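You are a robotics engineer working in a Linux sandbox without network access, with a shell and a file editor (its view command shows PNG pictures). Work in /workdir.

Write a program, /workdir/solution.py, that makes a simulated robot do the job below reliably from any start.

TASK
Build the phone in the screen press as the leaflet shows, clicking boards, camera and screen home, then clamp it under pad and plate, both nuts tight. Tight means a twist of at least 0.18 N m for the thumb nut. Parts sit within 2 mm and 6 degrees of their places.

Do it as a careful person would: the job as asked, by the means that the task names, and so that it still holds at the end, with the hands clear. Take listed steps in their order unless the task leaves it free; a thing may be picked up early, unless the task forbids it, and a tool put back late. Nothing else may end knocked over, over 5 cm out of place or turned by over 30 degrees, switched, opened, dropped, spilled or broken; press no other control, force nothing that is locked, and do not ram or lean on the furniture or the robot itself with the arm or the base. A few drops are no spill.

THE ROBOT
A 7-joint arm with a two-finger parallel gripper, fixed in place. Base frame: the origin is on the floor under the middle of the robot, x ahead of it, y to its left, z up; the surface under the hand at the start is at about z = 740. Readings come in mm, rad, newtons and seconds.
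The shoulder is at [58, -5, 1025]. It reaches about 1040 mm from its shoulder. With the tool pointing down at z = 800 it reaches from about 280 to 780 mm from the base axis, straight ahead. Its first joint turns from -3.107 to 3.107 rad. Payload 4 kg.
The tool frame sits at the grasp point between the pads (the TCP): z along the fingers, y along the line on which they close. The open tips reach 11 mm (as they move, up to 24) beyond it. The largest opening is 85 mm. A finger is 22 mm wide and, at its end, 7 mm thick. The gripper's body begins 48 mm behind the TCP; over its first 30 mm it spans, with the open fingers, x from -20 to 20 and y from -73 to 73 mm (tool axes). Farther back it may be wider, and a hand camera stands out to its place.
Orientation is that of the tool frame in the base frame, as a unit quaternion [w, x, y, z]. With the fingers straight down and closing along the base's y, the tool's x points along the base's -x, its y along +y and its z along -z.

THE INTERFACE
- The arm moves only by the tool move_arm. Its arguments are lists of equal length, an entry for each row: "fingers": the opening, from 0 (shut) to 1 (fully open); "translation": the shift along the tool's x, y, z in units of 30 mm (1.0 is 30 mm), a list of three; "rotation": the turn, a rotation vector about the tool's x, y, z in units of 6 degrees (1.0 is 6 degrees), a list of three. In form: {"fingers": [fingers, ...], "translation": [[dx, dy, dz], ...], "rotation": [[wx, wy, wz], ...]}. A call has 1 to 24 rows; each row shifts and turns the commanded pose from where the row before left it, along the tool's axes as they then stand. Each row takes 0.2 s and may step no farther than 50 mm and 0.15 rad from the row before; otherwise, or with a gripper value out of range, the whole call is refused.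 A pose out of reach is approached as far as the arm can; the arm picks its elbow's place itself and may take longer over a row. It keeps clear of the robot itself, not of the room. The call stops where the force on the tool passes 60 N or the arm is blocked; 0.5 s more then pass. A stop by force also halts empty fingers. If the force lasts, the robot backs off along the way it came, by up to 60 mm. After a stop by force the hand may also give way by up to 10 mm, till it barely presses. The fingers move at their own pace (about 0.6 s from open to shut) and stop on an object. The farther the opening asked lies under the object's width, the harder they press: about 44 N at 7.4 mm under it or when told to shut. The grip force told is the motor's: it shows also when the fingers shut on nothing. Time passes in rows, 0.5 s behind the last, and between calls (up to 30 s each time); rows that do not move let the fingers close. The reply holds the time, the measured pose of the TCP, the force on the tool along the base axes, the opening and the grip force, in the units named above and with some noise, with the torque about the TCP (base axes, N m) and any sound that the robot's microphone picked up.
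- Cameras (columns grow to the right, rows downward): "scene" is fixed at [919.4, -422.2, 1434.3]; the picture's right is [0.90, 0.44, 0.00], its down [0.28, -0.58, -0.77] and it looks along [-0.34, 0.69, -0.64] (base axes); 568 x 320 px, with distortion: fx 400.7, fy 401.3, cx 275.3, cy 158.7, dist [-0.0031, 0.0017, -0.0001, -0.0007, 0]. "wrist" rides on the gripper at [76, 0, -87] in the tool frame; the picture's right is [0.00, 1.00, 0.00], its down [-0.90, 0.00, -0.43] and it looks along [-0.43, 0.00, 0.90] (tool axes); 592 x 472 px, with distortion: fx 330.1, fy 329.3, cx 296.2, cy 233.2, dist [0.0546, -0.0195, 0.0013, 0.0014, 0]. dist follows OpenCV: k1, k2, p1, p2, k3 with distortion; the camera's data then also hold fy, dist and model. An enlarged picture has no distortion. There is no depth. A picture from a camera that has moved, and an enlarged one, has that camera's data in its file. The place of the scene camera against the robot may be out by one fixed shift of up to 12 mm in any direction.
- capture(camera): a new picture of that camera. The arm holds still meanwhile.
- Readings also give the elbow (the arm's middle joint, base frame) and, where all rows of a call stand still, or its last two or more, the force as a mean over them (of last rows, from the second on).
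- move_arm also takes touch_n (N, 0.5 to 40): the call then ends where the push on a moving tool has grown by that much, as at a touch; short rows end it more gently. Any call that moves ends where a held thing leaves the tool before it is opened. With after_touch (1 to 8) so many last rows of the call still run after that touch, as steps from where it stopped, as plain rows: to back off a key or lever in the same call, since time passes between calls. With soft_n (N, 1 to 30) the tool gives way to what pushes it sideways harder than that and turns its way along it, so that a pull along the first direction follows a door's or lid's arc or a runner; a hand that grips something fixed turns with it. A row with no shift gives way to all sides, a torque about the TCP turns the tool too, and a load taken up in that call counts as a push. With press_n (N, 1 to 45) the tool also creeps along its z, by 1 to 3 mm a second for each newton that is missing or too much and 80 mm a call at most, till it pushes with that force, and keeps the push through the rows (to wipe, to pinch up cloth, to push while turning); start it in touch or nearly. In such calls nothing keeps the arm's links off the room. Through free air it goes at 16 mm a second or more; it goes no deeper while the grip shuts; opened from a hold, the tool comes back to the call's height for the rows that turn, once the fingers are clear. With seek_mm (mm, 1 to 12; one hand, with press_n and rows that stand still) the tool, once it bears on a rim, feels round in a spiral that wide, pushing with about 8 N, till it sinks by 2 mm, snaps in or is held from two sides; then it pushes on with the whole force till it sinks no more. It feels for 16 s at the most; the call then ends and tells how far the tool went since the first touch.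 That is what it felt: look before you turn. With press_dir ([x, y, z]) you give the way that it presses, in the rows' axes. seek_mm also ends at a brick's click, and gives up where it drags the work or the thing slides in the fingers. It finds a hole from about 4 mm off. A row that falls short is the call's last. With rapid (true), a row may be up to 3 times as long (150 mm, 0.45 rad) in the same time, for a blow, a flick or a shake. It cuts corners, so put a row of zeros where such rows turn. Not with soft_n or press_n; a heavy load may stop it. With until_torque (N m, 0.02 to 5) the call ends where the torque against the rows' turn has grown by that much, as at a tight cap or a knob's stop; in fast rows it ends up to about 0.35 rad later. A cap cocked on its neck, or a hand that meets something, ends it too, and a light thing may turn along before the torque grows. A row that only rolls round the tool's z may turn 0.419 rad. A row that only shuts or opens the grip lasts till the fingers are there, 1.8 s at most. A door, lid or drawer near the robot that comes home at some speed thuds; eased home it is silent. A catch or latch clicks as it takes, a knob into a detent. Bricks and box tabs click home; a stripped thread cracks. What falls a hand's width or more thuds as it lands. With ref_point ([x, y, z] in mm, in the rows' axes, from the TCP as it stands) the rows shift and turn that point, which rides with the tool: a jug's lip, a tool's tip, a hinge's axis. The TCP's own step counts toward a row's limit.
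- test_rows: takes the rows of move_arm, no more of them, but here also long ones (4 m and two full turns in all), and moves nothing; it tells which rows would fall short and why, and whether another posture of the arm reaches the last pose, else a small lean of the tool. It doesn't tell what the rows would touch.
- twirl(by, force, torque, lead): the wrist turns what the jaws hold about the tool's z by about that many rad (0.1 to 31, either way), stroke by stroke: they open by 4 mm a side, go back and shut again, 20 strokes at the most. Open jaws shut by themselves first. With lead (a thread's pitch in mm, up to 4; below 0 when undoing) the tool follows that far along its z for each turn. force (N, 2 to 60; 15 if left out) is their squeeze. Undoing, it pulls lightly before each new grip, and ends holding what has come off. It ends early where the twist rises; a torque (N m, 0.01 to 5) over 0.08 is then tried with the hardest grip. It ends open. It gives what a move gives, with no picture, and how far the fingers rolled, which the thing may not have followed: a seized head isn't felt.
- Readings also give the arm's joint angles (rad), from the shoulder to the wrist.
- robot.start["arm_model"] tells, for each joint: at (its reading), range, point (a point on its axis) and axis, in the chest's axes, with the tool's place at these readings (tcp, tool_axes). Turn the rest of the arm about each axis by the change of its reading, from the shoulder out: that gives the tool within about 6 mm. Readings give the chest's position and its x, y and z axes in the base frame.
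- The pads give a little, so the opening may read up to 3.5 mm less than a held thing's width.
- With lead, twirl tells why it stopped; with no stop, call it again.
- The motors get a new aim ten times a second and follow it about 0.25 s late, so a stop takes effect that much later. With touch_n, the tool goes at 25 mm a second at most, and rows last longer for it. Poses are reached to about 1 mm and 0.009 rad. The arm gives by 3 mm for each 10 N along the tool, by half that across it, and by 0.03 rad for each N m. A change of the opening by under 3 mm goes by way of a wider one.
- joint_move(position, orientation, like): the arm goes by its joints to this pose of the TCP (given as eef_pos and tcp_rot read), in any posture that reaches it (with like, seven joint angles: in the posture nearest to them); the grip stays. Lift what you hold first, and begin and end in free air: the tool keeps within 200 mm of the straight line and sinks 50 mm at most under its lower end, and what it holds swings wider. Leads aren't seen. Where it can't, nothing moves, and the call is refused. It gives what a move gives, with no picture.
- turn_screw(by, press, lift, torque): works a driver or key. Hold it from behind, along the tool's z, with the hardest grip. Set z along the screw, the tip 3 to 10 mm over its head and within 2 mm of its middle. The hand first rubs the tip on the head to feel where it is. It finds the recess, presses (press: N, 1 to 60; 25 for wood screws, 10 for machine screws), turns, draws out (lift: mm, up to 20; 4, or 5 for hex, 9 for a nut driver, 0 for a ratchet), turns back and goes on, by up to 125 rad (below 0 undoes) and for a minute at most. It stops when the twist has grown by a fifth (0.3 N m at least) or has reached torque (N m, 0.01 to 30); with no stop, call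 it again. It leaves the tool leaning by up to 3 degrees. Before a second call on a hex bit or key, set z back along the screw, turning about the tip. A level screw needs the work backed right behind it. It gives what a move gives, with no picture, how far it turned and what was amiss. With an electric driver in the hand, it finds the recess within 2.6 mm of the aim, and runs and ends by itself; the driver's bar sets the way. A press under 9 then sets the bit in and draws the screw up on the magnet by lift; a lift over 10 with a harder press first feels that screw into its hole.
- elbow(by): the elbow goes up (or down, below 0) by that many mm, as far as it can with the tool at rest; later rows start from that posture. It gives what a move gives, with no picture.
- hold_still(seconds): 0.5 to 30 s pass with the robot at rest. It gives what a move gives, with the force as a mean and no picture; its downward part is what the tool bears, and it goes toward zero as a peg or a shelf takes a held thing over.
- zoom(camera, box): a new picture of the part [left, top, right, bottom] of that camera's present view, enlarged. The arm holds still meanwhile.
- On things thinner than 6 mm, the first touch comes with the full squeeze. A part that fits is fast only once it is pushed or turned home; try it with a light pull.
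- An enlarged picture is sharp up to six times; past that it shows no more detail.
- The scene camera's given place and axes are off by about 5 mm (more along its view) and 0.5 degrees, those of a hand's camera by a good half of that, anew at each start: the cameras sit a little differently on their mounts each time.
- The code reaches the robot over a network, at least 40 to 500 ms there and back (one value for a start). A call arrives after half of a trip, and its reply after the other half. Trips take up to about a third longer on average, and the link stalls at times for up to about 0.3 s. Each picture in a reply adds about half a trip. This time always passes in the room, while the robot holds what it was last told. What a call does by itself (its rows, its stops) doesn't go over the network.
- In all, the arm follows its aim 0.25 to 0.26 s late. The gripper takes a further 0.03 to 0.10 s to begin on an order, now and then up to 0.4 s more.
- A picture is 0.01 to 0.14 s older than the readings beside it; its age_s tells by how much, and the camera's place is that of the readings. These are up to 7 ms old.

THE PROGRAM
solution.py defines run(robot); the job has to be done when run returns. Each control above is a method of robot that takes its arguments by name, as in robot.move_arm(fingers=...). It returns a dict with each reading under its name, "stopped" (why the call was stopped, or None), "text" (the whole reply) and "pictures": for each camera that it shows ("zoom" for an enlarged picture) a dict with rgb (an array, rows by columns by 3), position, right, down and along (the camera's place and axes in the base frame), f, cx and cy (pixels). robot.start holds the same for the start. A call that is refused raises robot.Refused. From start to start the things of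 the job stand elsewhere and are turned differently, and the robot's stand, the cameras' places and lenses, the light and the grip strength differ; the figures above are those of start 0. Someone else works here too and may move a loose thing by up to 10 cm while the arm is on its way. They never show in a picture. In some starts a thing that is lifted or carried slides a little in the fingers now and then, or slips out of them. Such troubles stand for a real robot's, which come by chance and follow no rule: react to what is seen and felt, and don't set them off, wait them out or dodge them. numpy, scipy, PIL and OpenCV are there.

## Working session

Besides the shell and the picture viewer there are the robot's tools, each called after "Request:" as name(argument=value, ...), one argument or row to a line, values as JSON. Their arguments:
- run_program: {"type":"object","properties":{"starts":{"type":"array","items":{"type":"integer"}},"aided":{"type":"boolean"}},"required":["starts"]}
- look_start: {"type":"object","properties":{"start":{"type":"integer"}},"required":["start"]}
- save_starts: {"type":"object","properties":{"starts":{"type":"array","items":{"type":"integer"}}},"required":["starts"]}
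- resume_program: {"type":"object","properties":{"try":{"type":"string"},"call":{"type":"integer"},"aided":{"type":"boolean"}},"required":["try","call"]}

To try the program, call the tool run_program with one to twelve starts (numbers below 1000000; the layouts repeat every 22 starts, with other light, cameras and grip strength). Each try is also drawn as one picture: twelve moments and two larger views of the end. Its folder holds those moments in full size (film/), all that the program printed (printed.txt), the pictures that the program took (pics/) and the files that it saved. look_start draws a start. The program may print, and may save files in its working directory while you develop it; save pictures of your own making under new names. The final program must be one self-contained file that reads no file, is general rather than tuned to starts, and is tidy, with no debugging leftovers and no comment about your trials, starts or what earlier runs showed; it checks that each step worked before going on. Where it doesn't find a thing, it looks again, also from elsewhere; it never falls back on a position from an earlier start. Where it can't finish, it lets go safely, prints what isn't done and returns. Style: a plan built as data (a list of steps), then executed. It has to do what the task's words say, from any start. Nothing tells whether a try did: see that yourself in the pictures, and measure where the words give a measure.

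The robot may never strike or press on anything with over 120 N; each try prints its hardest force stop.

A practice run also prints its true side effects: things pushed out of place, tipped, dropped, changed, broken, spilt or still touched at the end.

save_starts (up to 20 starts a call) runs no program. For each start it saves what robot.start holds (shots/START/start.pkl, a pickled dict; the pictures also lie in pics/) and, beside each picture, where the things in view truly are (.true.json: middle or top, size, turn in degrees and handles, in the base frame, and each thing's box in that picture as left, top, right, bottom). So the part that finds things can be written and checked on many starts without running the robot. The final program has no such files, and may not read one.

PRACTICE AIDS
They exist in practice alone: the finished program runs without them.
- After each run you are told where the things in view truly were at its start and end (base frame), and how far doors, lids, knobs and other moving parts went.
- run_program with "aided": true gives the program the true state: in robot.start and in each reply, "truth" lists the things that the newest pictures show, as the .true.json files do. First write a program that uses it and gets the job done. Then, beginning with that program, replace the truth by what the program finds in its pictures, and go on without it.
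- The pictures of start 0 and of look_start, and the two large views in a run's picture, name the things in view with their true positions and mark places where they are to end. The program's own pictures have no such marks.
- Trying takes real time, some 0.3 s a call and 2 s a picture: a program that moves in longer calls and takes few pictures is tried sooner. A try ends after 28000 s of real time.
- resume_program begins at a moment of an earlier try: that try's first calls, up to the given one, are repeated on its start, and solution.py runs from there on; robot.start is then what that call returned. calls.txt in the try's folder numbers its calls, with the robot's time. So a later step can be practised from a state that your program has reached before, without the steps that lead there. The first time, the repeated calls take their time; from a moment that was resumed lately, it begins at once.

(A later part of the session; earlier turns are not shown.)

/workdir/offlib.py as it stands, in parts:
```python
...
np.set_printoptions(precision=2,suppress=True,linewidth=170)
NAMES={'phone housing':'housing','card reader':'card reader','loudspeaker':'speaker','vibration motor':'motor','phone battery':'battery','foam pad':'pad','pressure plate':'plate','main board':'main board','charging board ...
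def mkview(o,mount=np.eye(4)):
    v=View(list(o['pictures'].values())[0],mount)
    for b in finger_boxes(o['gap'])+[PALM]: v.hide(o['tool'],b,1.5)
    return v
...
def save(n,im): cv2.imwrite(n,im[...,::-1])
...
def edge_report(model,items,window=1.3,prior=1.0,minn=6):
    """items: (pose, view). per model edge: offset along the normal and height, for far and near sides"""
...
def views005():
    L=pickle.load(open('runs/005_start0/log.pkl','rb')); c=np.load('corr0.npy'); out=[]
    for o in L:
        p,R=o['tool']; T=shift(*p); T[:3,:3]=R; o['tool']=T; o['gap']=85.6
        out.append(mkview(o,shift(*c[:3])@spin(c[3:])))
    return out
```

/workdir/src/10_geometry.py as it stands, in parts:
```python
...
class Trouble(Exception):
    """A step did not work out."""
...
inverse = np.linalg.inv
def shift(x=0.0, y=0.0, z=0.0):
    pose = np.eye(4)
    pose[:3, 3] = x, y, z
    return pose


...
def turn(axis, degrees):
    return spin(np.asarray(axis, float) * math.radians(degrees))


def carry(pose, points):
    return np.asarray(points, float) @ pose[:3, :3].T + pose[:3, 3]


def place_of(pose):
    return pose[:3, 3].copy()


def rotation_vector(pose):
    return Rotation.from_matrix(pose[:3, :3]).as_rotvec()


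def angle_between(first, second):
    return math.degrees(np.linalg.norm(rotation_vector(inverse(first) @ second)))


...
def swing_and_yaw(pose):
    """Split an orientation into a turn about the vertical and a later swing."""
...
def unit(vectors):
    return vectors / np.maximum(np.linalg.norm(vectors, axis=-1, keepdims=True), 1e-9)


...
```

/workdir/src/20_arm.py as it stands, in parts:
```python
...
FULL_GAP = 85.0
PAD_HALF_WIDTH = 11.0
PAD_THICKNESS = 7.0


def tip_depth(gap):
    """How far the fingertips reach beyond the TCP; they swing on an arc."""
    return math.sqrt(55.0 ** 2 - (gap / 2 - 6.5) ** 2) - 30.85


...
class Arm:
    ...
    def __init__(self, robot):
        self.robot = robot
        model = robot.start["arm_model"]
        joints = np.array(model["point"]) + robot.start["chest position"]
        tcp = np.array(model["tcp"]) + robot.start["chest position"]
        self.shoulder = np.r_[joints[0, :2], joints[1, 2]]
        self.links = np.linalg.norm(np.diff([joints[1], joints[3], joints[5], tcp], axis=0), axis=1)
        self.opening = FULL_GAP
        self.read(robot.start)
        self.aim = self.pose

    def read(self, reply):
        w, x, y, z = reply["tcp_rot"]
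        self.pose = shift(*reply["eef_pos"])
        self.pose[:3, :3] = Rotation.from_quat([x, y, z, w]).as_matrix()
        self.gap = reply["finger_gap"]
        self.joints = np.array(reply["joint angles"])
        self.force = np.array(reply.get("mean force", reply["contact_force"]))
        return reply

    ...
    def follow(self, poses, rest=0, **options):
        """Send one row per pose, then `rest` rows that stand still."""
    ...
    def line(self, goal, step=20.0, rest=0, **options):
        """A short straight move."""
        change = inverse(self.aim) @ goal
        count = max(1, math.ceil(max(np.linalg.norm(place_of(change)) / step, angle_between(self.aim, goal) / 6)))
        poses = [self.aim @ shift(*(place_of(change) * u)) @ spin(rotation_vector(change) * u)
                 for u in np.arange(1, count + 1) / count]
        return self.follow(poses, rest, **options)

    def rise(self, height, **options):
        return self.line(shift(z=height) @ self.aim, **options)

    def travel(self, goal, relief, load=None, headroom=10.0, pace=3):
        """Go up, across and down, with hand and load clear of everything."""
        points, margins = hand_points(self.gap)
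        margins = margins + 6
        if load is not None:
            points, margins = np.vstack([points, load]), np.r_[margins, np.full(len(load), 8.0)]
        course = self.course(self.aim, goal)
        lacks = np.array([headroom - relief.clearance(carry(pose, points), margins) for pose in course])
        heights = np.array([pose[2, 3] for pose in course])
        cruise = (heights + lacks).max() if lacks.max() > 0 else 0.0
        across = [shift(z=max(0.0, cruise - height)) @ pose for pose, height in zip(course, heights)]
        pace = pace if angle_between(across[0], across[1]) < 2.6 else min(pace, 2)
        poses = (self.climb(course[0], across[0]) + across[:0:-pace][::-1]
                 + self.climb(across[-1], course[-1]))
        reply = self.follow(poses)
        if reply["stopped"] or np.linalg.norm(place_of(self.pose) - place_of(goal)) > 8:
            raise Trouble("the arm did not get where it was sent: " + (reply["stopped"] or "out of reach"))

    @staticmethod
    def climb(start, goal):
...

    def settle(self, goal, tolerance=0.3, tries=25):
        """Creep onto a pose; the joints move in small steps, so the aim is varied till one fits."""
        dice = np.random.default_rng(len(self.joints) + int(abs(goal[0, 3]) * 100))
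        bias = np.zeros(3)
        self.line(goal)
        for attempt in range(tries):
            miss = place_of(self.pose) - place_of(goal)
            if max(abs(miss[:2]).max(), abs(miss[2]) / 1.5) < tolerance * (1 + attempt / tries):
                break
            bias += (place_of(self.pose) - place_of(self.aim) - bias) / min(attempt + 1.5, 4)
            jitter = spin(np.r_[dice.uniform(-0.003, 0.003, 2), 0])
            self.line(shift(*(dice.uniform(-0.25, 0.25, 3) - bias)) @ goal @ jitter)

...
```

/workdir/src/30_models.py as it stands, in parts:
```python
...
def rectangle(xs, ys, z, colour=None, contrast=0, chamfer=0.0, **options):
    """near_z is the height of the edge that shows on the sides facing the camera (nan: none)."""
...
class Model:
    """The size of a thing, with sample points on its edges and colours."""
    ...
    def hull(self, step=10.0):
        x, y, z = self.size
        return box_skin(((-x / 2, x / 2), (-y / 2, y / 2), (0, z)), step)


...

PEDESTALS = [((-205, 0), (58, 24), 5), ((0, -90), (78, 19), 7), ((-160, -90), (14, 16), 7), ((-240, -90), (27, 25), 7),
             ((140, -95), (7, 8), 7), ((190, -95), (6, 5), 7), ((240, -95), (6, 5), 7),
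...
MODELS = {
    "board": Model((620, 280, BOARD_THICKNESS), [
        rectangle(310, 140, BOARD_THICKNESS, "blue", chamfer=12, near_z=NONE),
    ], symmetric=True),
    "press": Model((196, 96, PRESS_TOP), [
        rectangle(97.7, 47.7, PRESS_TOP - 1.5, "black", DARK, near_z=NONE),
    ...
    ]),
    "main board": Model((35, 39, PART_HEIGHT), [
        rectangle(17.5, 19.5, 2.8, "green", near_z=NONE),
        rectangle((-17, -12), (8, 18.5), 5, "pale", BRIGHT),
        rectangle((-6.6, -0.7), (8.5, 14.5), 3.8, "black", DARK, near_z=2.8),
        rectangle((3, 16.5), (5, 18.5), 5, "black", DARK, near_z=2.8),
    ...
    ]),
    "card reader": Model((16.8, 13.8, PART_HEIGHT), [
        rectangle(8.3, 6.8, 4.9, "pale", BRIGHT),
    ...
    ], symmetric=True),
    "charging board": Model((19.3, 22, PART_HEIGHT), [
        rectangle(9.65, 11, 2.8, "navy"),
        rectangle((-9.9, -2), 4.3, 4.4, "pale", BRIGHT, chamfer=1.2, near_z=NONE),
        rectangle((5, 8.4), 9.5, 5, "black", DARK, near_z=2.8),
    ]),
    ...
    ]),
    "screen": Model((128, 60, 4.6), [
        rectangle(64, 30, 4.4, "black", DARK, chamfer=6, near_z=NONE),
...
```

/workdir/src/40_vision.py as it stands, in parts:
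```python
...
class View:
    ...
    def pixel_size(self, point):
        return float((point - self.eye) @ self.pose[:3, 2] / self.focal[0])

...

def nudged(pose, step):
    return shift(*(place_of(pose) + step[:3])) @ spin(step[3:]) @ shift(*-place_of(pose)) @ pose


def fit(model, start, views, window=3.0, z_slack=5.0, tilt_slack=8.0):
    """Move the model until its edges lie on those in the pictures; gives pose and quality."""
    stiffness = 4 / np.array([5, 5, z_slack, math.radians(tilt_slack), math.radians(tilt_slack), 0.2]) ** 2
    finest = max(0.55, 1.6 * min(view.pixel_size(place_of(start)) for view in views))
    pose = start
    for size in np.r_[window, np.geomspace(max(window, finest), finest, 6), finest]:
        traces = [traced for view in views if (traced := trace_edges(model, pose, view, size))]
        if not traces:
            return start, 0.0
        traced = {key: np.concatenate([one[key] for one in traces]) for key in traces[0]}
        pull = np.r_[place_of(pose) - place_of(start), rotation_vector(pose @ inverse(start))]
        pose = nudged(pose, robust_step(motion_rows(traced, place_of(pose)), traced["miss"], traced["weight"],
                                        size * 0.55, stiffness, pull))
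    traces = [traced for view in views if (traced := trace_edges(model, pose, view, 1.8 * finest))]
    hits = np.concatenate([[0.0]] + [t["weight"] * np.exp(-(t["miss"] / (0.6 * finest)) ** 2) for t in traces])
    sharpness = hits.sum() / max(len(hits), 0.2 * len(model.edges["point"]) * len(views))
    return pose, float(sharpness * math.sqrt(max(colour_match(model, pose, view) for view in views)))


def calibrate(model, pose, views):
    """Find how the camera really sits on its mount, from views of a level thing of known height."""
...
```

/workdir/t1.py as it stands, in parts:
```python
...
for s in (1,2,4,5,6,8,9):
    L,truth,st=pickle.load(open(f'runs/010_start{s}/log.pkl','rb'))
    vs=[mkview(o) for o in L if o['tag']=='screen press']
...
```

View /workdir/v/a.png

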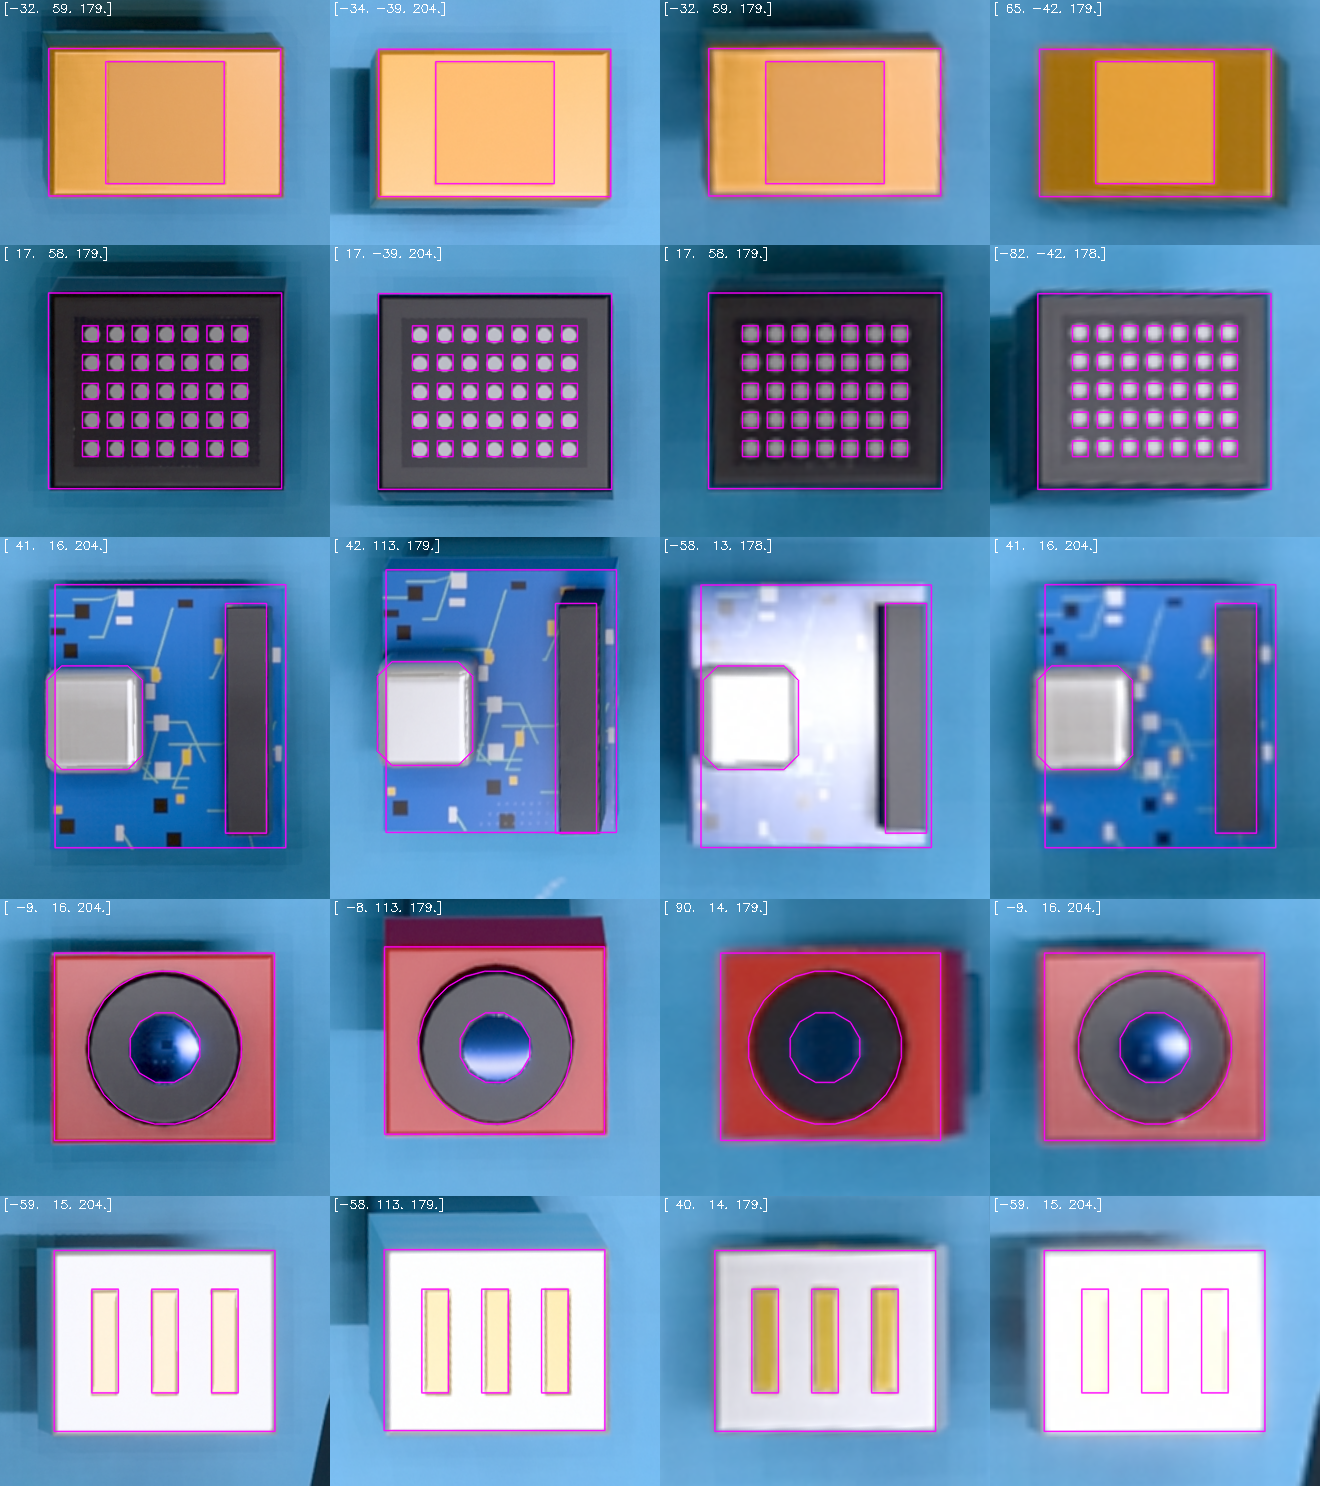

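```bash
cd /workdir && sed -i 's/rectangle((-9.9, -2), 4.3, 4.4, "pale"/rectangle((-9.5, -1.8), 4.3, 4.6, "pale"/; s/rectangle((5, 8.4), 9.5, 5,/rectangle((5.4, 8.7), 9.5, 5,/' src/30_models.py && cat > t6.py <<'E'
from offlib import *
import sys
vs=views005()
B=shift(646.7,271.85,0)@turn(Z,-45)@shift(0,-40,0)
P={'housing':(-205.5,90,746,0),'main board':(-166,-10,755.8,172),'battery':(-264,9,755.8,92),'screen':(-205,0,751,0),'charging board':(140,-95,753,0),'card reader':(240,-95,753,0),'plate':(0,-90,753,0)}
rows=[]
for n in sys.argv[1:]:
    m=MODELS[n]; g=B@shift(*P[n][:3])@turn(Z,P[n][3])
    use=[v for v in vs if v.read(v.open,carry(g,[[0,0,5]]))[0]>.9 and v.pixel_size(place_of(g))<(0.4 if m.radius<20 else .5)]
    pose,q=fit(m,g,use,2.5,.001,.001); print(n,len(use),carry(inverse(B),place_of(pose)),swing_and_yaw(pose)[1],q)
    items=[(pose,v) for v in use]
    use.sort(key=lambda v:v.pixel_size(place_of(g))/v.read(v.open,carry(pose,m.hull())).mean()**3)
    row=[]
    N=2 if m.size[0]>100 else 4; W=1320//N
    for v in use[:N]:
        w,h=m.size[:2]+8; k=W/w
        xs=(np.arange(W)+.5)/k-w/2; ys=h/2-(np.arange(int(h*k))+.5)/k
        G=np.dstack([*np.meshgrid(xs,ys),np.full((len(ys),len(xs)),m.size[2])])
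        im=(np.clip(v.read(v.rgb,carry(pose,G)),0,1)**.7*255).astype(np.uint8).copy()
        e=carry(inverse(pose),v.eye)
        for f in m.faces:
            if f.edges:
                o=f.outline+(e[:2]-f.outline)*(m.size[2]-f.z)/(e[2]-f.z)
                cv2.polylines(im,[(np.c_[(o[:,0]+w/2)*k-.5,(h/2-o[:,1])*k-.5]*16).astype(np.int32)],True,(255,0,255),1,cv2.LINE_AA,4)
        cv2.putText(im,str(e.round()),(3,12),0,.4,(255,255,255)); row.append(im)
    while len(row)<N: row.append(row[0]*0)
    rows.append(np.hstack(row))
    if n in('housing',): edge_report(m,items,1.0,1.0,12)
save('v/a.png',np.vstack(rows))
E
python3 t6.py housing "main board" battery screen
```

```text
housing 10 [-204.91   90.05  746.  ] -45.02450809841907 0.7505134268800853
face  0 n (-1.0, 0.0)  far  at   64.00 out -0.19 dz  0.21 n    52 mad 0.09 slope 0.32..0.92
face  0 n (-1.0, 0.0)  near at   64.00 out -0.06 dz  0.01 n    12 mad 0.05 slope -0.20..-0.20
face  0 n (0.0, -1.0)  far  at   30.00 out  0.11 dz -0.48 n   138 mad 0.05 slope 0.16..0.74
face  0 n (0.0, -1.0)  near at   30.00 out  0.26 dz  0.06 n    46 mad 0.02 slope -0.33..-0.32
face  0 n (0.0, 1.0)   far  at   30.00 out -0.46 dz  1.55 n    92 mad 0.12 slope 0.14..0.18
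face  0 n (0.0, 1.0)   near at   30.00 out -0.01 dz  0.02 n    46 mad 0.06 slope -0.40..-0.39
face  0 n (1.0, 0.0)   far  at   64.00 out  0.04 dz -0.59 n    52 mad 0.14 slope 0.32..0.93
face  0 n (1.0, 0.0)   near at   64.00 out -0.03 dz -0.01 n    13 mad 0.02 slope -0.19..-0.19
face 10 n (0.0, -1.0)  near at  -13.55 out  0.04 dz  0.10 n    16 mad 0.04 slope -0.08..-0.05
face 10 n (0.0, 1.0)   far  at   14.35 out -0.09 dz  0.17 n    16 mad 0.08 slope 0.06..0.09
face 11 n (0.0, -1.0)  far  at   10.60 out -0.06 dz -0.45 n    24 mad 0.10 slope 0.05..0.62
face 11 n (0.0, 1.0)   near at   -9.80 out  0.10 dz -0.14 n    24 mad 0.05 slope -0.61..-0.05
face 12 n (0.0, -1.0)  far  at  -12.05 out -0.15 dz -0.00 n    14 mad 0.06 slope 0.49..0.49
face 12 n (0.0, -1.0)  near at  -12.05 out  0.11 dz  0.38 n    28 mad 0.10 slope -0.08..-0.05
face 12 n (0.0, 1.0)   far  at   12.85 out  0.00 dz  0.26 n    28 mad 0.06 slope 0.05..0.08
face 12 n (0.0, 1.0)   near at   12.85 out  0.12 dz -0.00 n    14 mad 0.04 slope -0.48..-0.48
face  2 n (0.0, -1.0)  near at  -17.00 out  0.01 dz  0.21 n    12 mad 0.14 slope -0.10..-0.07
face  3 n (0.0, -1.0)  far  at    5.45 out  0.05 dz -0.16 n    17 mad 0.08 slope 0.02..0.59
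face  3 n (1.0, 0.0)   near at  -43.25 out  0.14 dz  0.20 n    14 mad 0.07 slope -0.79..-0.21
face  4 n (-1.0, 0.0)  far  at   56.25 out -0.04 dz -0.16 n    12 mad 0.08 slope 0.27..0.86
face  4 n (0.0, -1.0)  far  at   24.95 out -0.02 dz -0.16 n    18 mad 0.07 slope 0.13..0.70
face  4 n (0.0, 1.0)   near at  -13.95 out -0.03 dz -0.24 n    18 mad 0.07 slope -0.63..-0.07
face  4 n (1.0, 0.0)   near at  -43.25 out  0.07 dz -0.12 n    12 mad 0.08 slope -0.79..-0.21
face  6 n (-1.0, 0.0)  near at  -30.05 out -0.02 dz -0.39 n    25 mad 0.14 slope -0.73..-0.15
face  6 n (0.0, -1.0)  far  at   21.20 out -0.04 dz -0.22 n    30 mad 0.05 slope 0.11..0.68
face  6 n (0.0, 1.0)   far  at    4.80 out -0.03 dz  0.20 n    20 mad 0.09 slope 0.01..0.03
face  6 n (1.0, 0.0)   far  at   53.75 out  0.06 dz -0.50 n    25 mad 0.13 slope 0.27..0.86
face  7 n (-1.0, 0.0)  far  at   39.60 out -0.16 dz -0.23 n    57 mad 0.07 slope 0.19..0.78
face  7 n (-1.0, 0.0)  near at   39.60 out -0.13 dz  0.00 n    15 mad 0.05 slope -0.33..-0.33
face  7 n (1.0, 0.0)   far  at  -38.80 out  0.12 dz -0.00 n    15 mad 0.05 slope 0.34..0.34
face  7 n (1.0, 0.0)   near at  -38.80 out  0.41 dz  0.42 n    58 mad 0.06 slope -0.77..-0.19
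face  8 n (-1.0, 0.0)  far  at  -22.70 out  0.08 dz  0.02 n    16 mad 0.07 slope 0.42..0.43
face  8 n (-1.0, 0.0)  near at  -22.70 out  0.17 dz -0.03 n    57 mad 0.12 slope -0.68..-0.11
face  8 n (1.0, 0.0)   far  at   23.50 out  0.06 dz -0.88 n    57 mad 0.15 slope 0.12..0.70
face  8 n (1.0, 0.0)   near at   23.50 out -0.19 dz  0.02 n    16 mad 0.07 slope -0.42..-0.41
face  9 n (-1.0, 0.0)  near at  -41.80 out  0.31 dz -0.07 n    15 mad 0.12 slope -0.79..-0.21
face  9 n (1.0, 0.0)   far  at   42.60 out -0.18 dz -0.06 n    15 mad 0.16 slope 0.21..0.80
main board 6 [-166.07   -9.92  755.8 ] 127.09201310732459 0.7024244904741175
battery 7 [-263.74    9.02  755.8 ] 47.32963683959883 0.808433326325271
screen 7 [-205.15    1.91  751.  ] -45.06778449599964 0.5054583331497806
```

View /workdir/v/a.png

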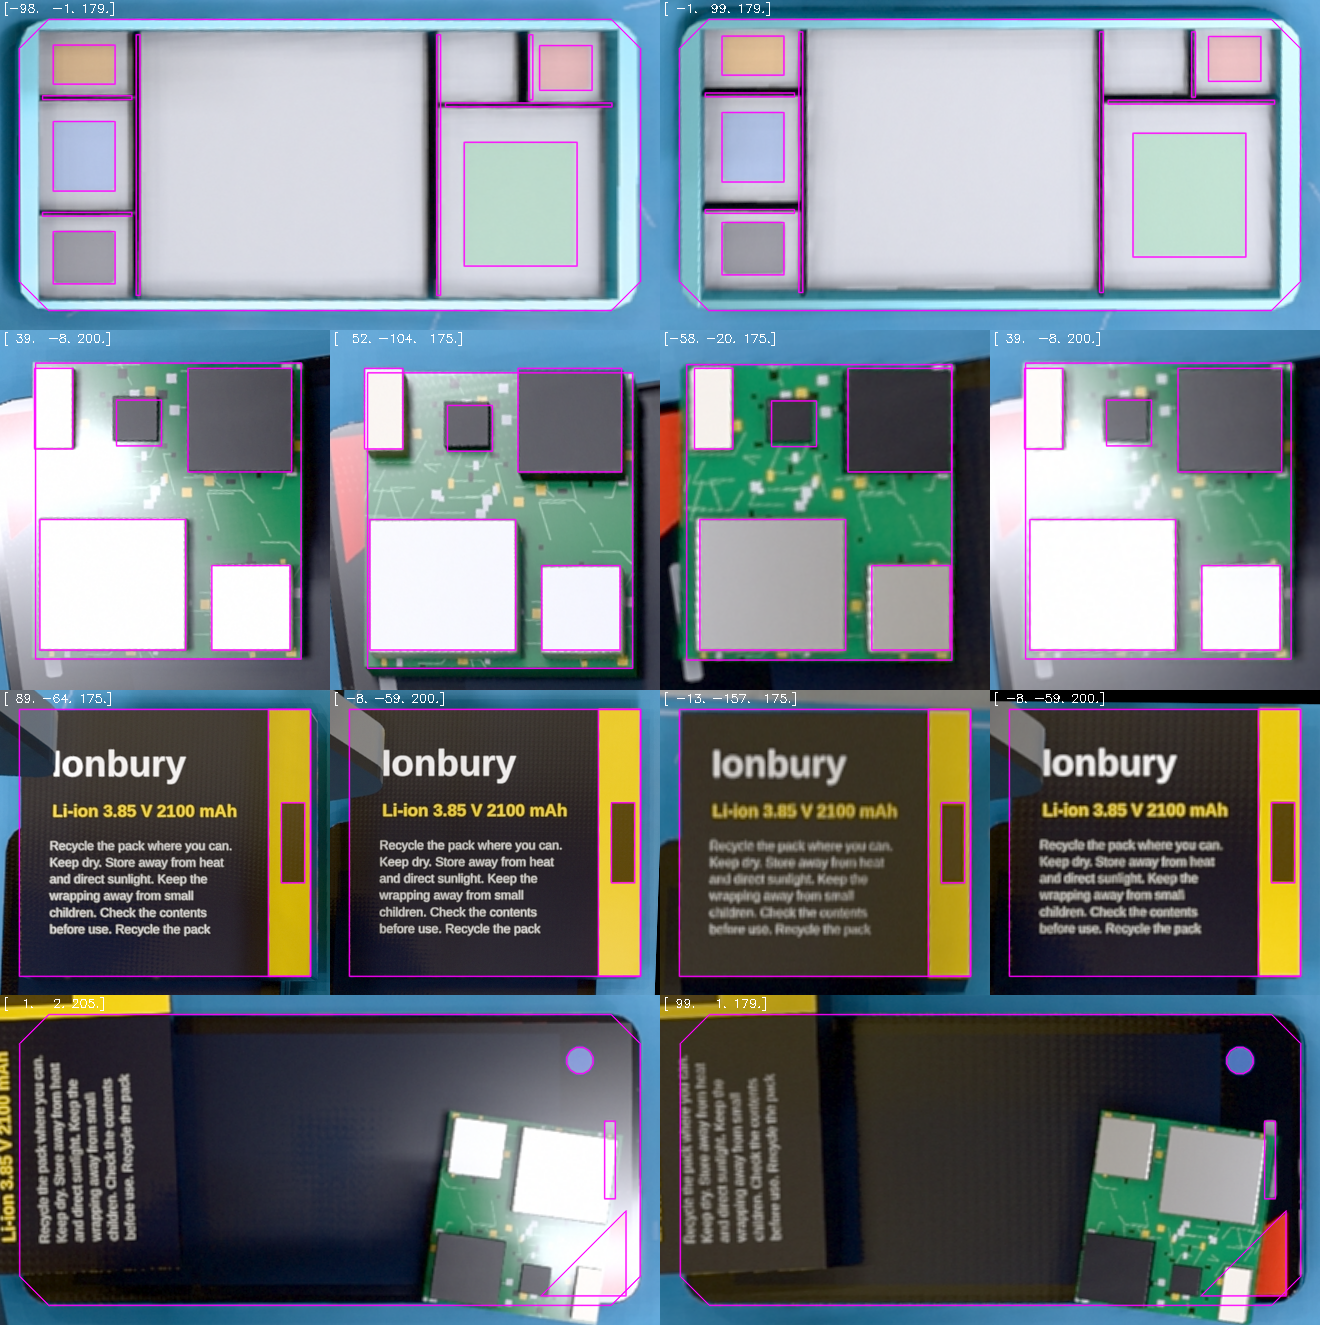

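```bash
cd /workdir && python3 - <<'E'
s=open('src/30_models.py').read()
s=s.replace("rectangle((-6.6, -0.7), (8.5, 14.5), 3.8","rectangle((-7.0, -1.1), (8.9, 14.9), 3.8")
s=s.replace("((-205, 0), (58, 24), 5)","((-205, 2), (58, 24), 5)")
s=s.replace('"screen": Model((128, 60, 4.6)','"screen": Model((128, 60, 4.8)')
open('src/30_models.py','w').write(s)
s=open('src/20_arm.py').read()
a=s.index("    def settle(")
s=s[:a]+'''    def settle(self, goal, across=0.3, upright=0.45, tries=30):
        """Creep onto a pose. The joints move in small steps, so the aim is varied till one fits."""
        outward = unit((place_of(goal) - self.shoulder) * (1, 1, 0))
        axes = np.array([np.cross(Z, outward), outward, Z])
        tip = Z * tip_depth(self.gap)
        offset, roll = np.zeros(3), np.zeros(3)
        for attempt in range(tries):
            self.line(nudged(goal, np.r_[offset @ axes, roll[[1, 0, 2]] * (1, 1, 0) @ axes]))
            miss = axes @ (carry(self.pose, tip) - carry(goal, tip))
            off = abs(miss) > np.array([across, across, upright]) * (1 + attempt / tries)
            if not off.any():
                break
            off[1:] = off[1:].any()
            lag = axes @ (place_of(self.pose) - place_of(self.aim))
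            self.aim = shift(*(off * lag * np.where(abs(lag) > 1.2, 0.7, 1 / min(attempt + 3, 6)) @ axes)) @ self.aim
            offset[off] = self.dice.uniform(-0.2, 0.2, off.sum())
            roll[off] = self.dice.uniform(-0.004, 0.004, off.sum())

    def set_gap(self, opening):
        self.opening = float(np.clip(opening, 0, FULL_GAP))
        return self.follow([self.aim], rest=2)

    def tip(self):
        return carry(self.pose, Z * tip_depth(self.gap))

    def touch_down(self, depth, force=3.5):
        """Go down until something is felt; tells whether it was."""
        return bool(self.rise(-depth, step=40, touch_n=force)["stopped"])

    def bear(self, force, rest_force):
        """Push down with that force, easing off sideways so that the work is not dragged."""
        inward = unit((self.shoulder - place_of(self.pose)) * (1, 1, 0))
        for _ in range(10):
            push = self.force - rest_force
            if push[2] > 0.9 * force:
                break
            down = min(max((force - push[2]) / ARM_STIFFNESS, 0.8), 5.0)
            aside = np.clip(push * (1, 1, 0) / (3 * ARM_STIFFNESS), -1, 1) + inward * down * SPLAY
            self.line(shift(*(aside - Z * down)) @ self.aim, rest=2)

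    def back_off(self, height):
        """Come away upward from a push, by the way in which the arm springs back."""
        self.line(shift(z=0.5) @ levelled_like(self.aim, self.pose))
        self.rise(height)


'''
s=s.replace("levelled_like(self.aim, self.pose)","shift(*(place_of(self.pose) - place_of(self.aim))) @ self.aim")
s=s.replace("PAD_THICKNESS = 7.0\n","PAD_THICKNESS = 7.0\nARM_STIFFNESS = 1.6\nSPLAY = 0.25\n")
s=s.replace("        self.opening = FULL_GAP\n","        self.opening = FULL_GAP\n        self.dice = np.random.default_rng(0)\n        self.snaps = 0\n")
s=s.replace('''        self.joints = np.array(reply["joint angles"])
''','''        self.grip = reply["finger_force"]
        self.snaps += reply["text"].count("snap")
        self.joints = np.array(reply["joint angles"])
''')
s=s.replace('''            raise Trouble("the arm did not get where it was sent: " + (reply["stopped"] or "out of reach"))
''','''            raise Trouble("the arm did not get where it was sent: " + (reply["stopped"] or "out of reach"))
        self.aim = nudged(self.aim, 0.3 * difference(self.aim, self.pose))
''')
open('src/20_arm.py','w').write(s)
s=open('src/40_vision.py').read()
a=s.index("def nudged("); b=s.index("def fit(")
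nud=s[a:b]; s=s[:a]+s[b:]
s=s.replace("pull = np.r_[place_of(pose) - place_of(start), rotation_vector(pose @ inverse(start))]","pull = difference(start, pose)")
open('src/40_vision.py','w').write(s)
s=open('src/10_geometry.py').read()
s=s.replace("def angle_between(",'''def difference(start, end):
    """The shift and the turn, along the base's axes, that lead from one pose to the other."""
    return np.r_[place_of(end) - place_of(start), rotation_vector(end @ inverse(start))]


'''+nud+"def angle_between(")
open('src/10_geometry.py','w').write(s)
E
cat > t7.py <<'E'
from offlib import *
s=4
L,truth,st=pickle.load(open(f'runs/010_start{s}/log.pkl','rb'))
vs=[mkview(o) for o in L if o['tag']=='screen press']
pose,mount=calibrate(MODELS['press'],shift(576,343,746)@turn(Z,-44),vs)
B=pose@shift(0,-40,-6)
import json,os
# empty pedestals: use end pictures of run 012 and the survey of this start
out=[]
for s,i in ((4,0),(4,1),(8,0),(1,0)):
    L,truth,st=pickle.load(open(f'runs/010_start{s}/log.pkl','rb'))
    t=[t for t in truth if t['name']=='screen press'][0]
    vs=[mkview(o) for o in L if o['tag']=='screen press']
    pose,mount=calibrate(MODELS['press'],shift(t['centre'][0],t['centre'][1],746)@turn(Z,-45),vs); B=pose@shift(0,-40,-6)
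    v=mkview([o for o in L if o['tag']=='survey'][i],mount)
    k=2.2; xs=np.arange(-390,-90,1/k); ys=np.arange(150,-150,-1/k)
    im=(np.clip(v.read(v.rgb,carry(B,np.dstack([*np.meshgrid(xs,ys),np.full((len(ys),len(xs)),13)]))),0,1)**.8*255).astype(np.uint8).copy()
    for x in range(-380,-90,20):
        cv2.putText(im,str(-x),(int((x+390)*k)-12,12),0,.35,(255,255,0))
        for y in range(-140,150,20): cv2.circle(im,(int((x+390)*k),int((150-y)*k)),1,(255,0,255),-1)
    for y in range(-140,150,20): cv2.putText(im,str(y),(2,int((150-y)*k)+4),0,.35,(255,255,0))
    out.append(im)
save('v/a.png',np.hstack([out[0],out[3]]))
E
python3 t7.py
```

```text
(no output)
```

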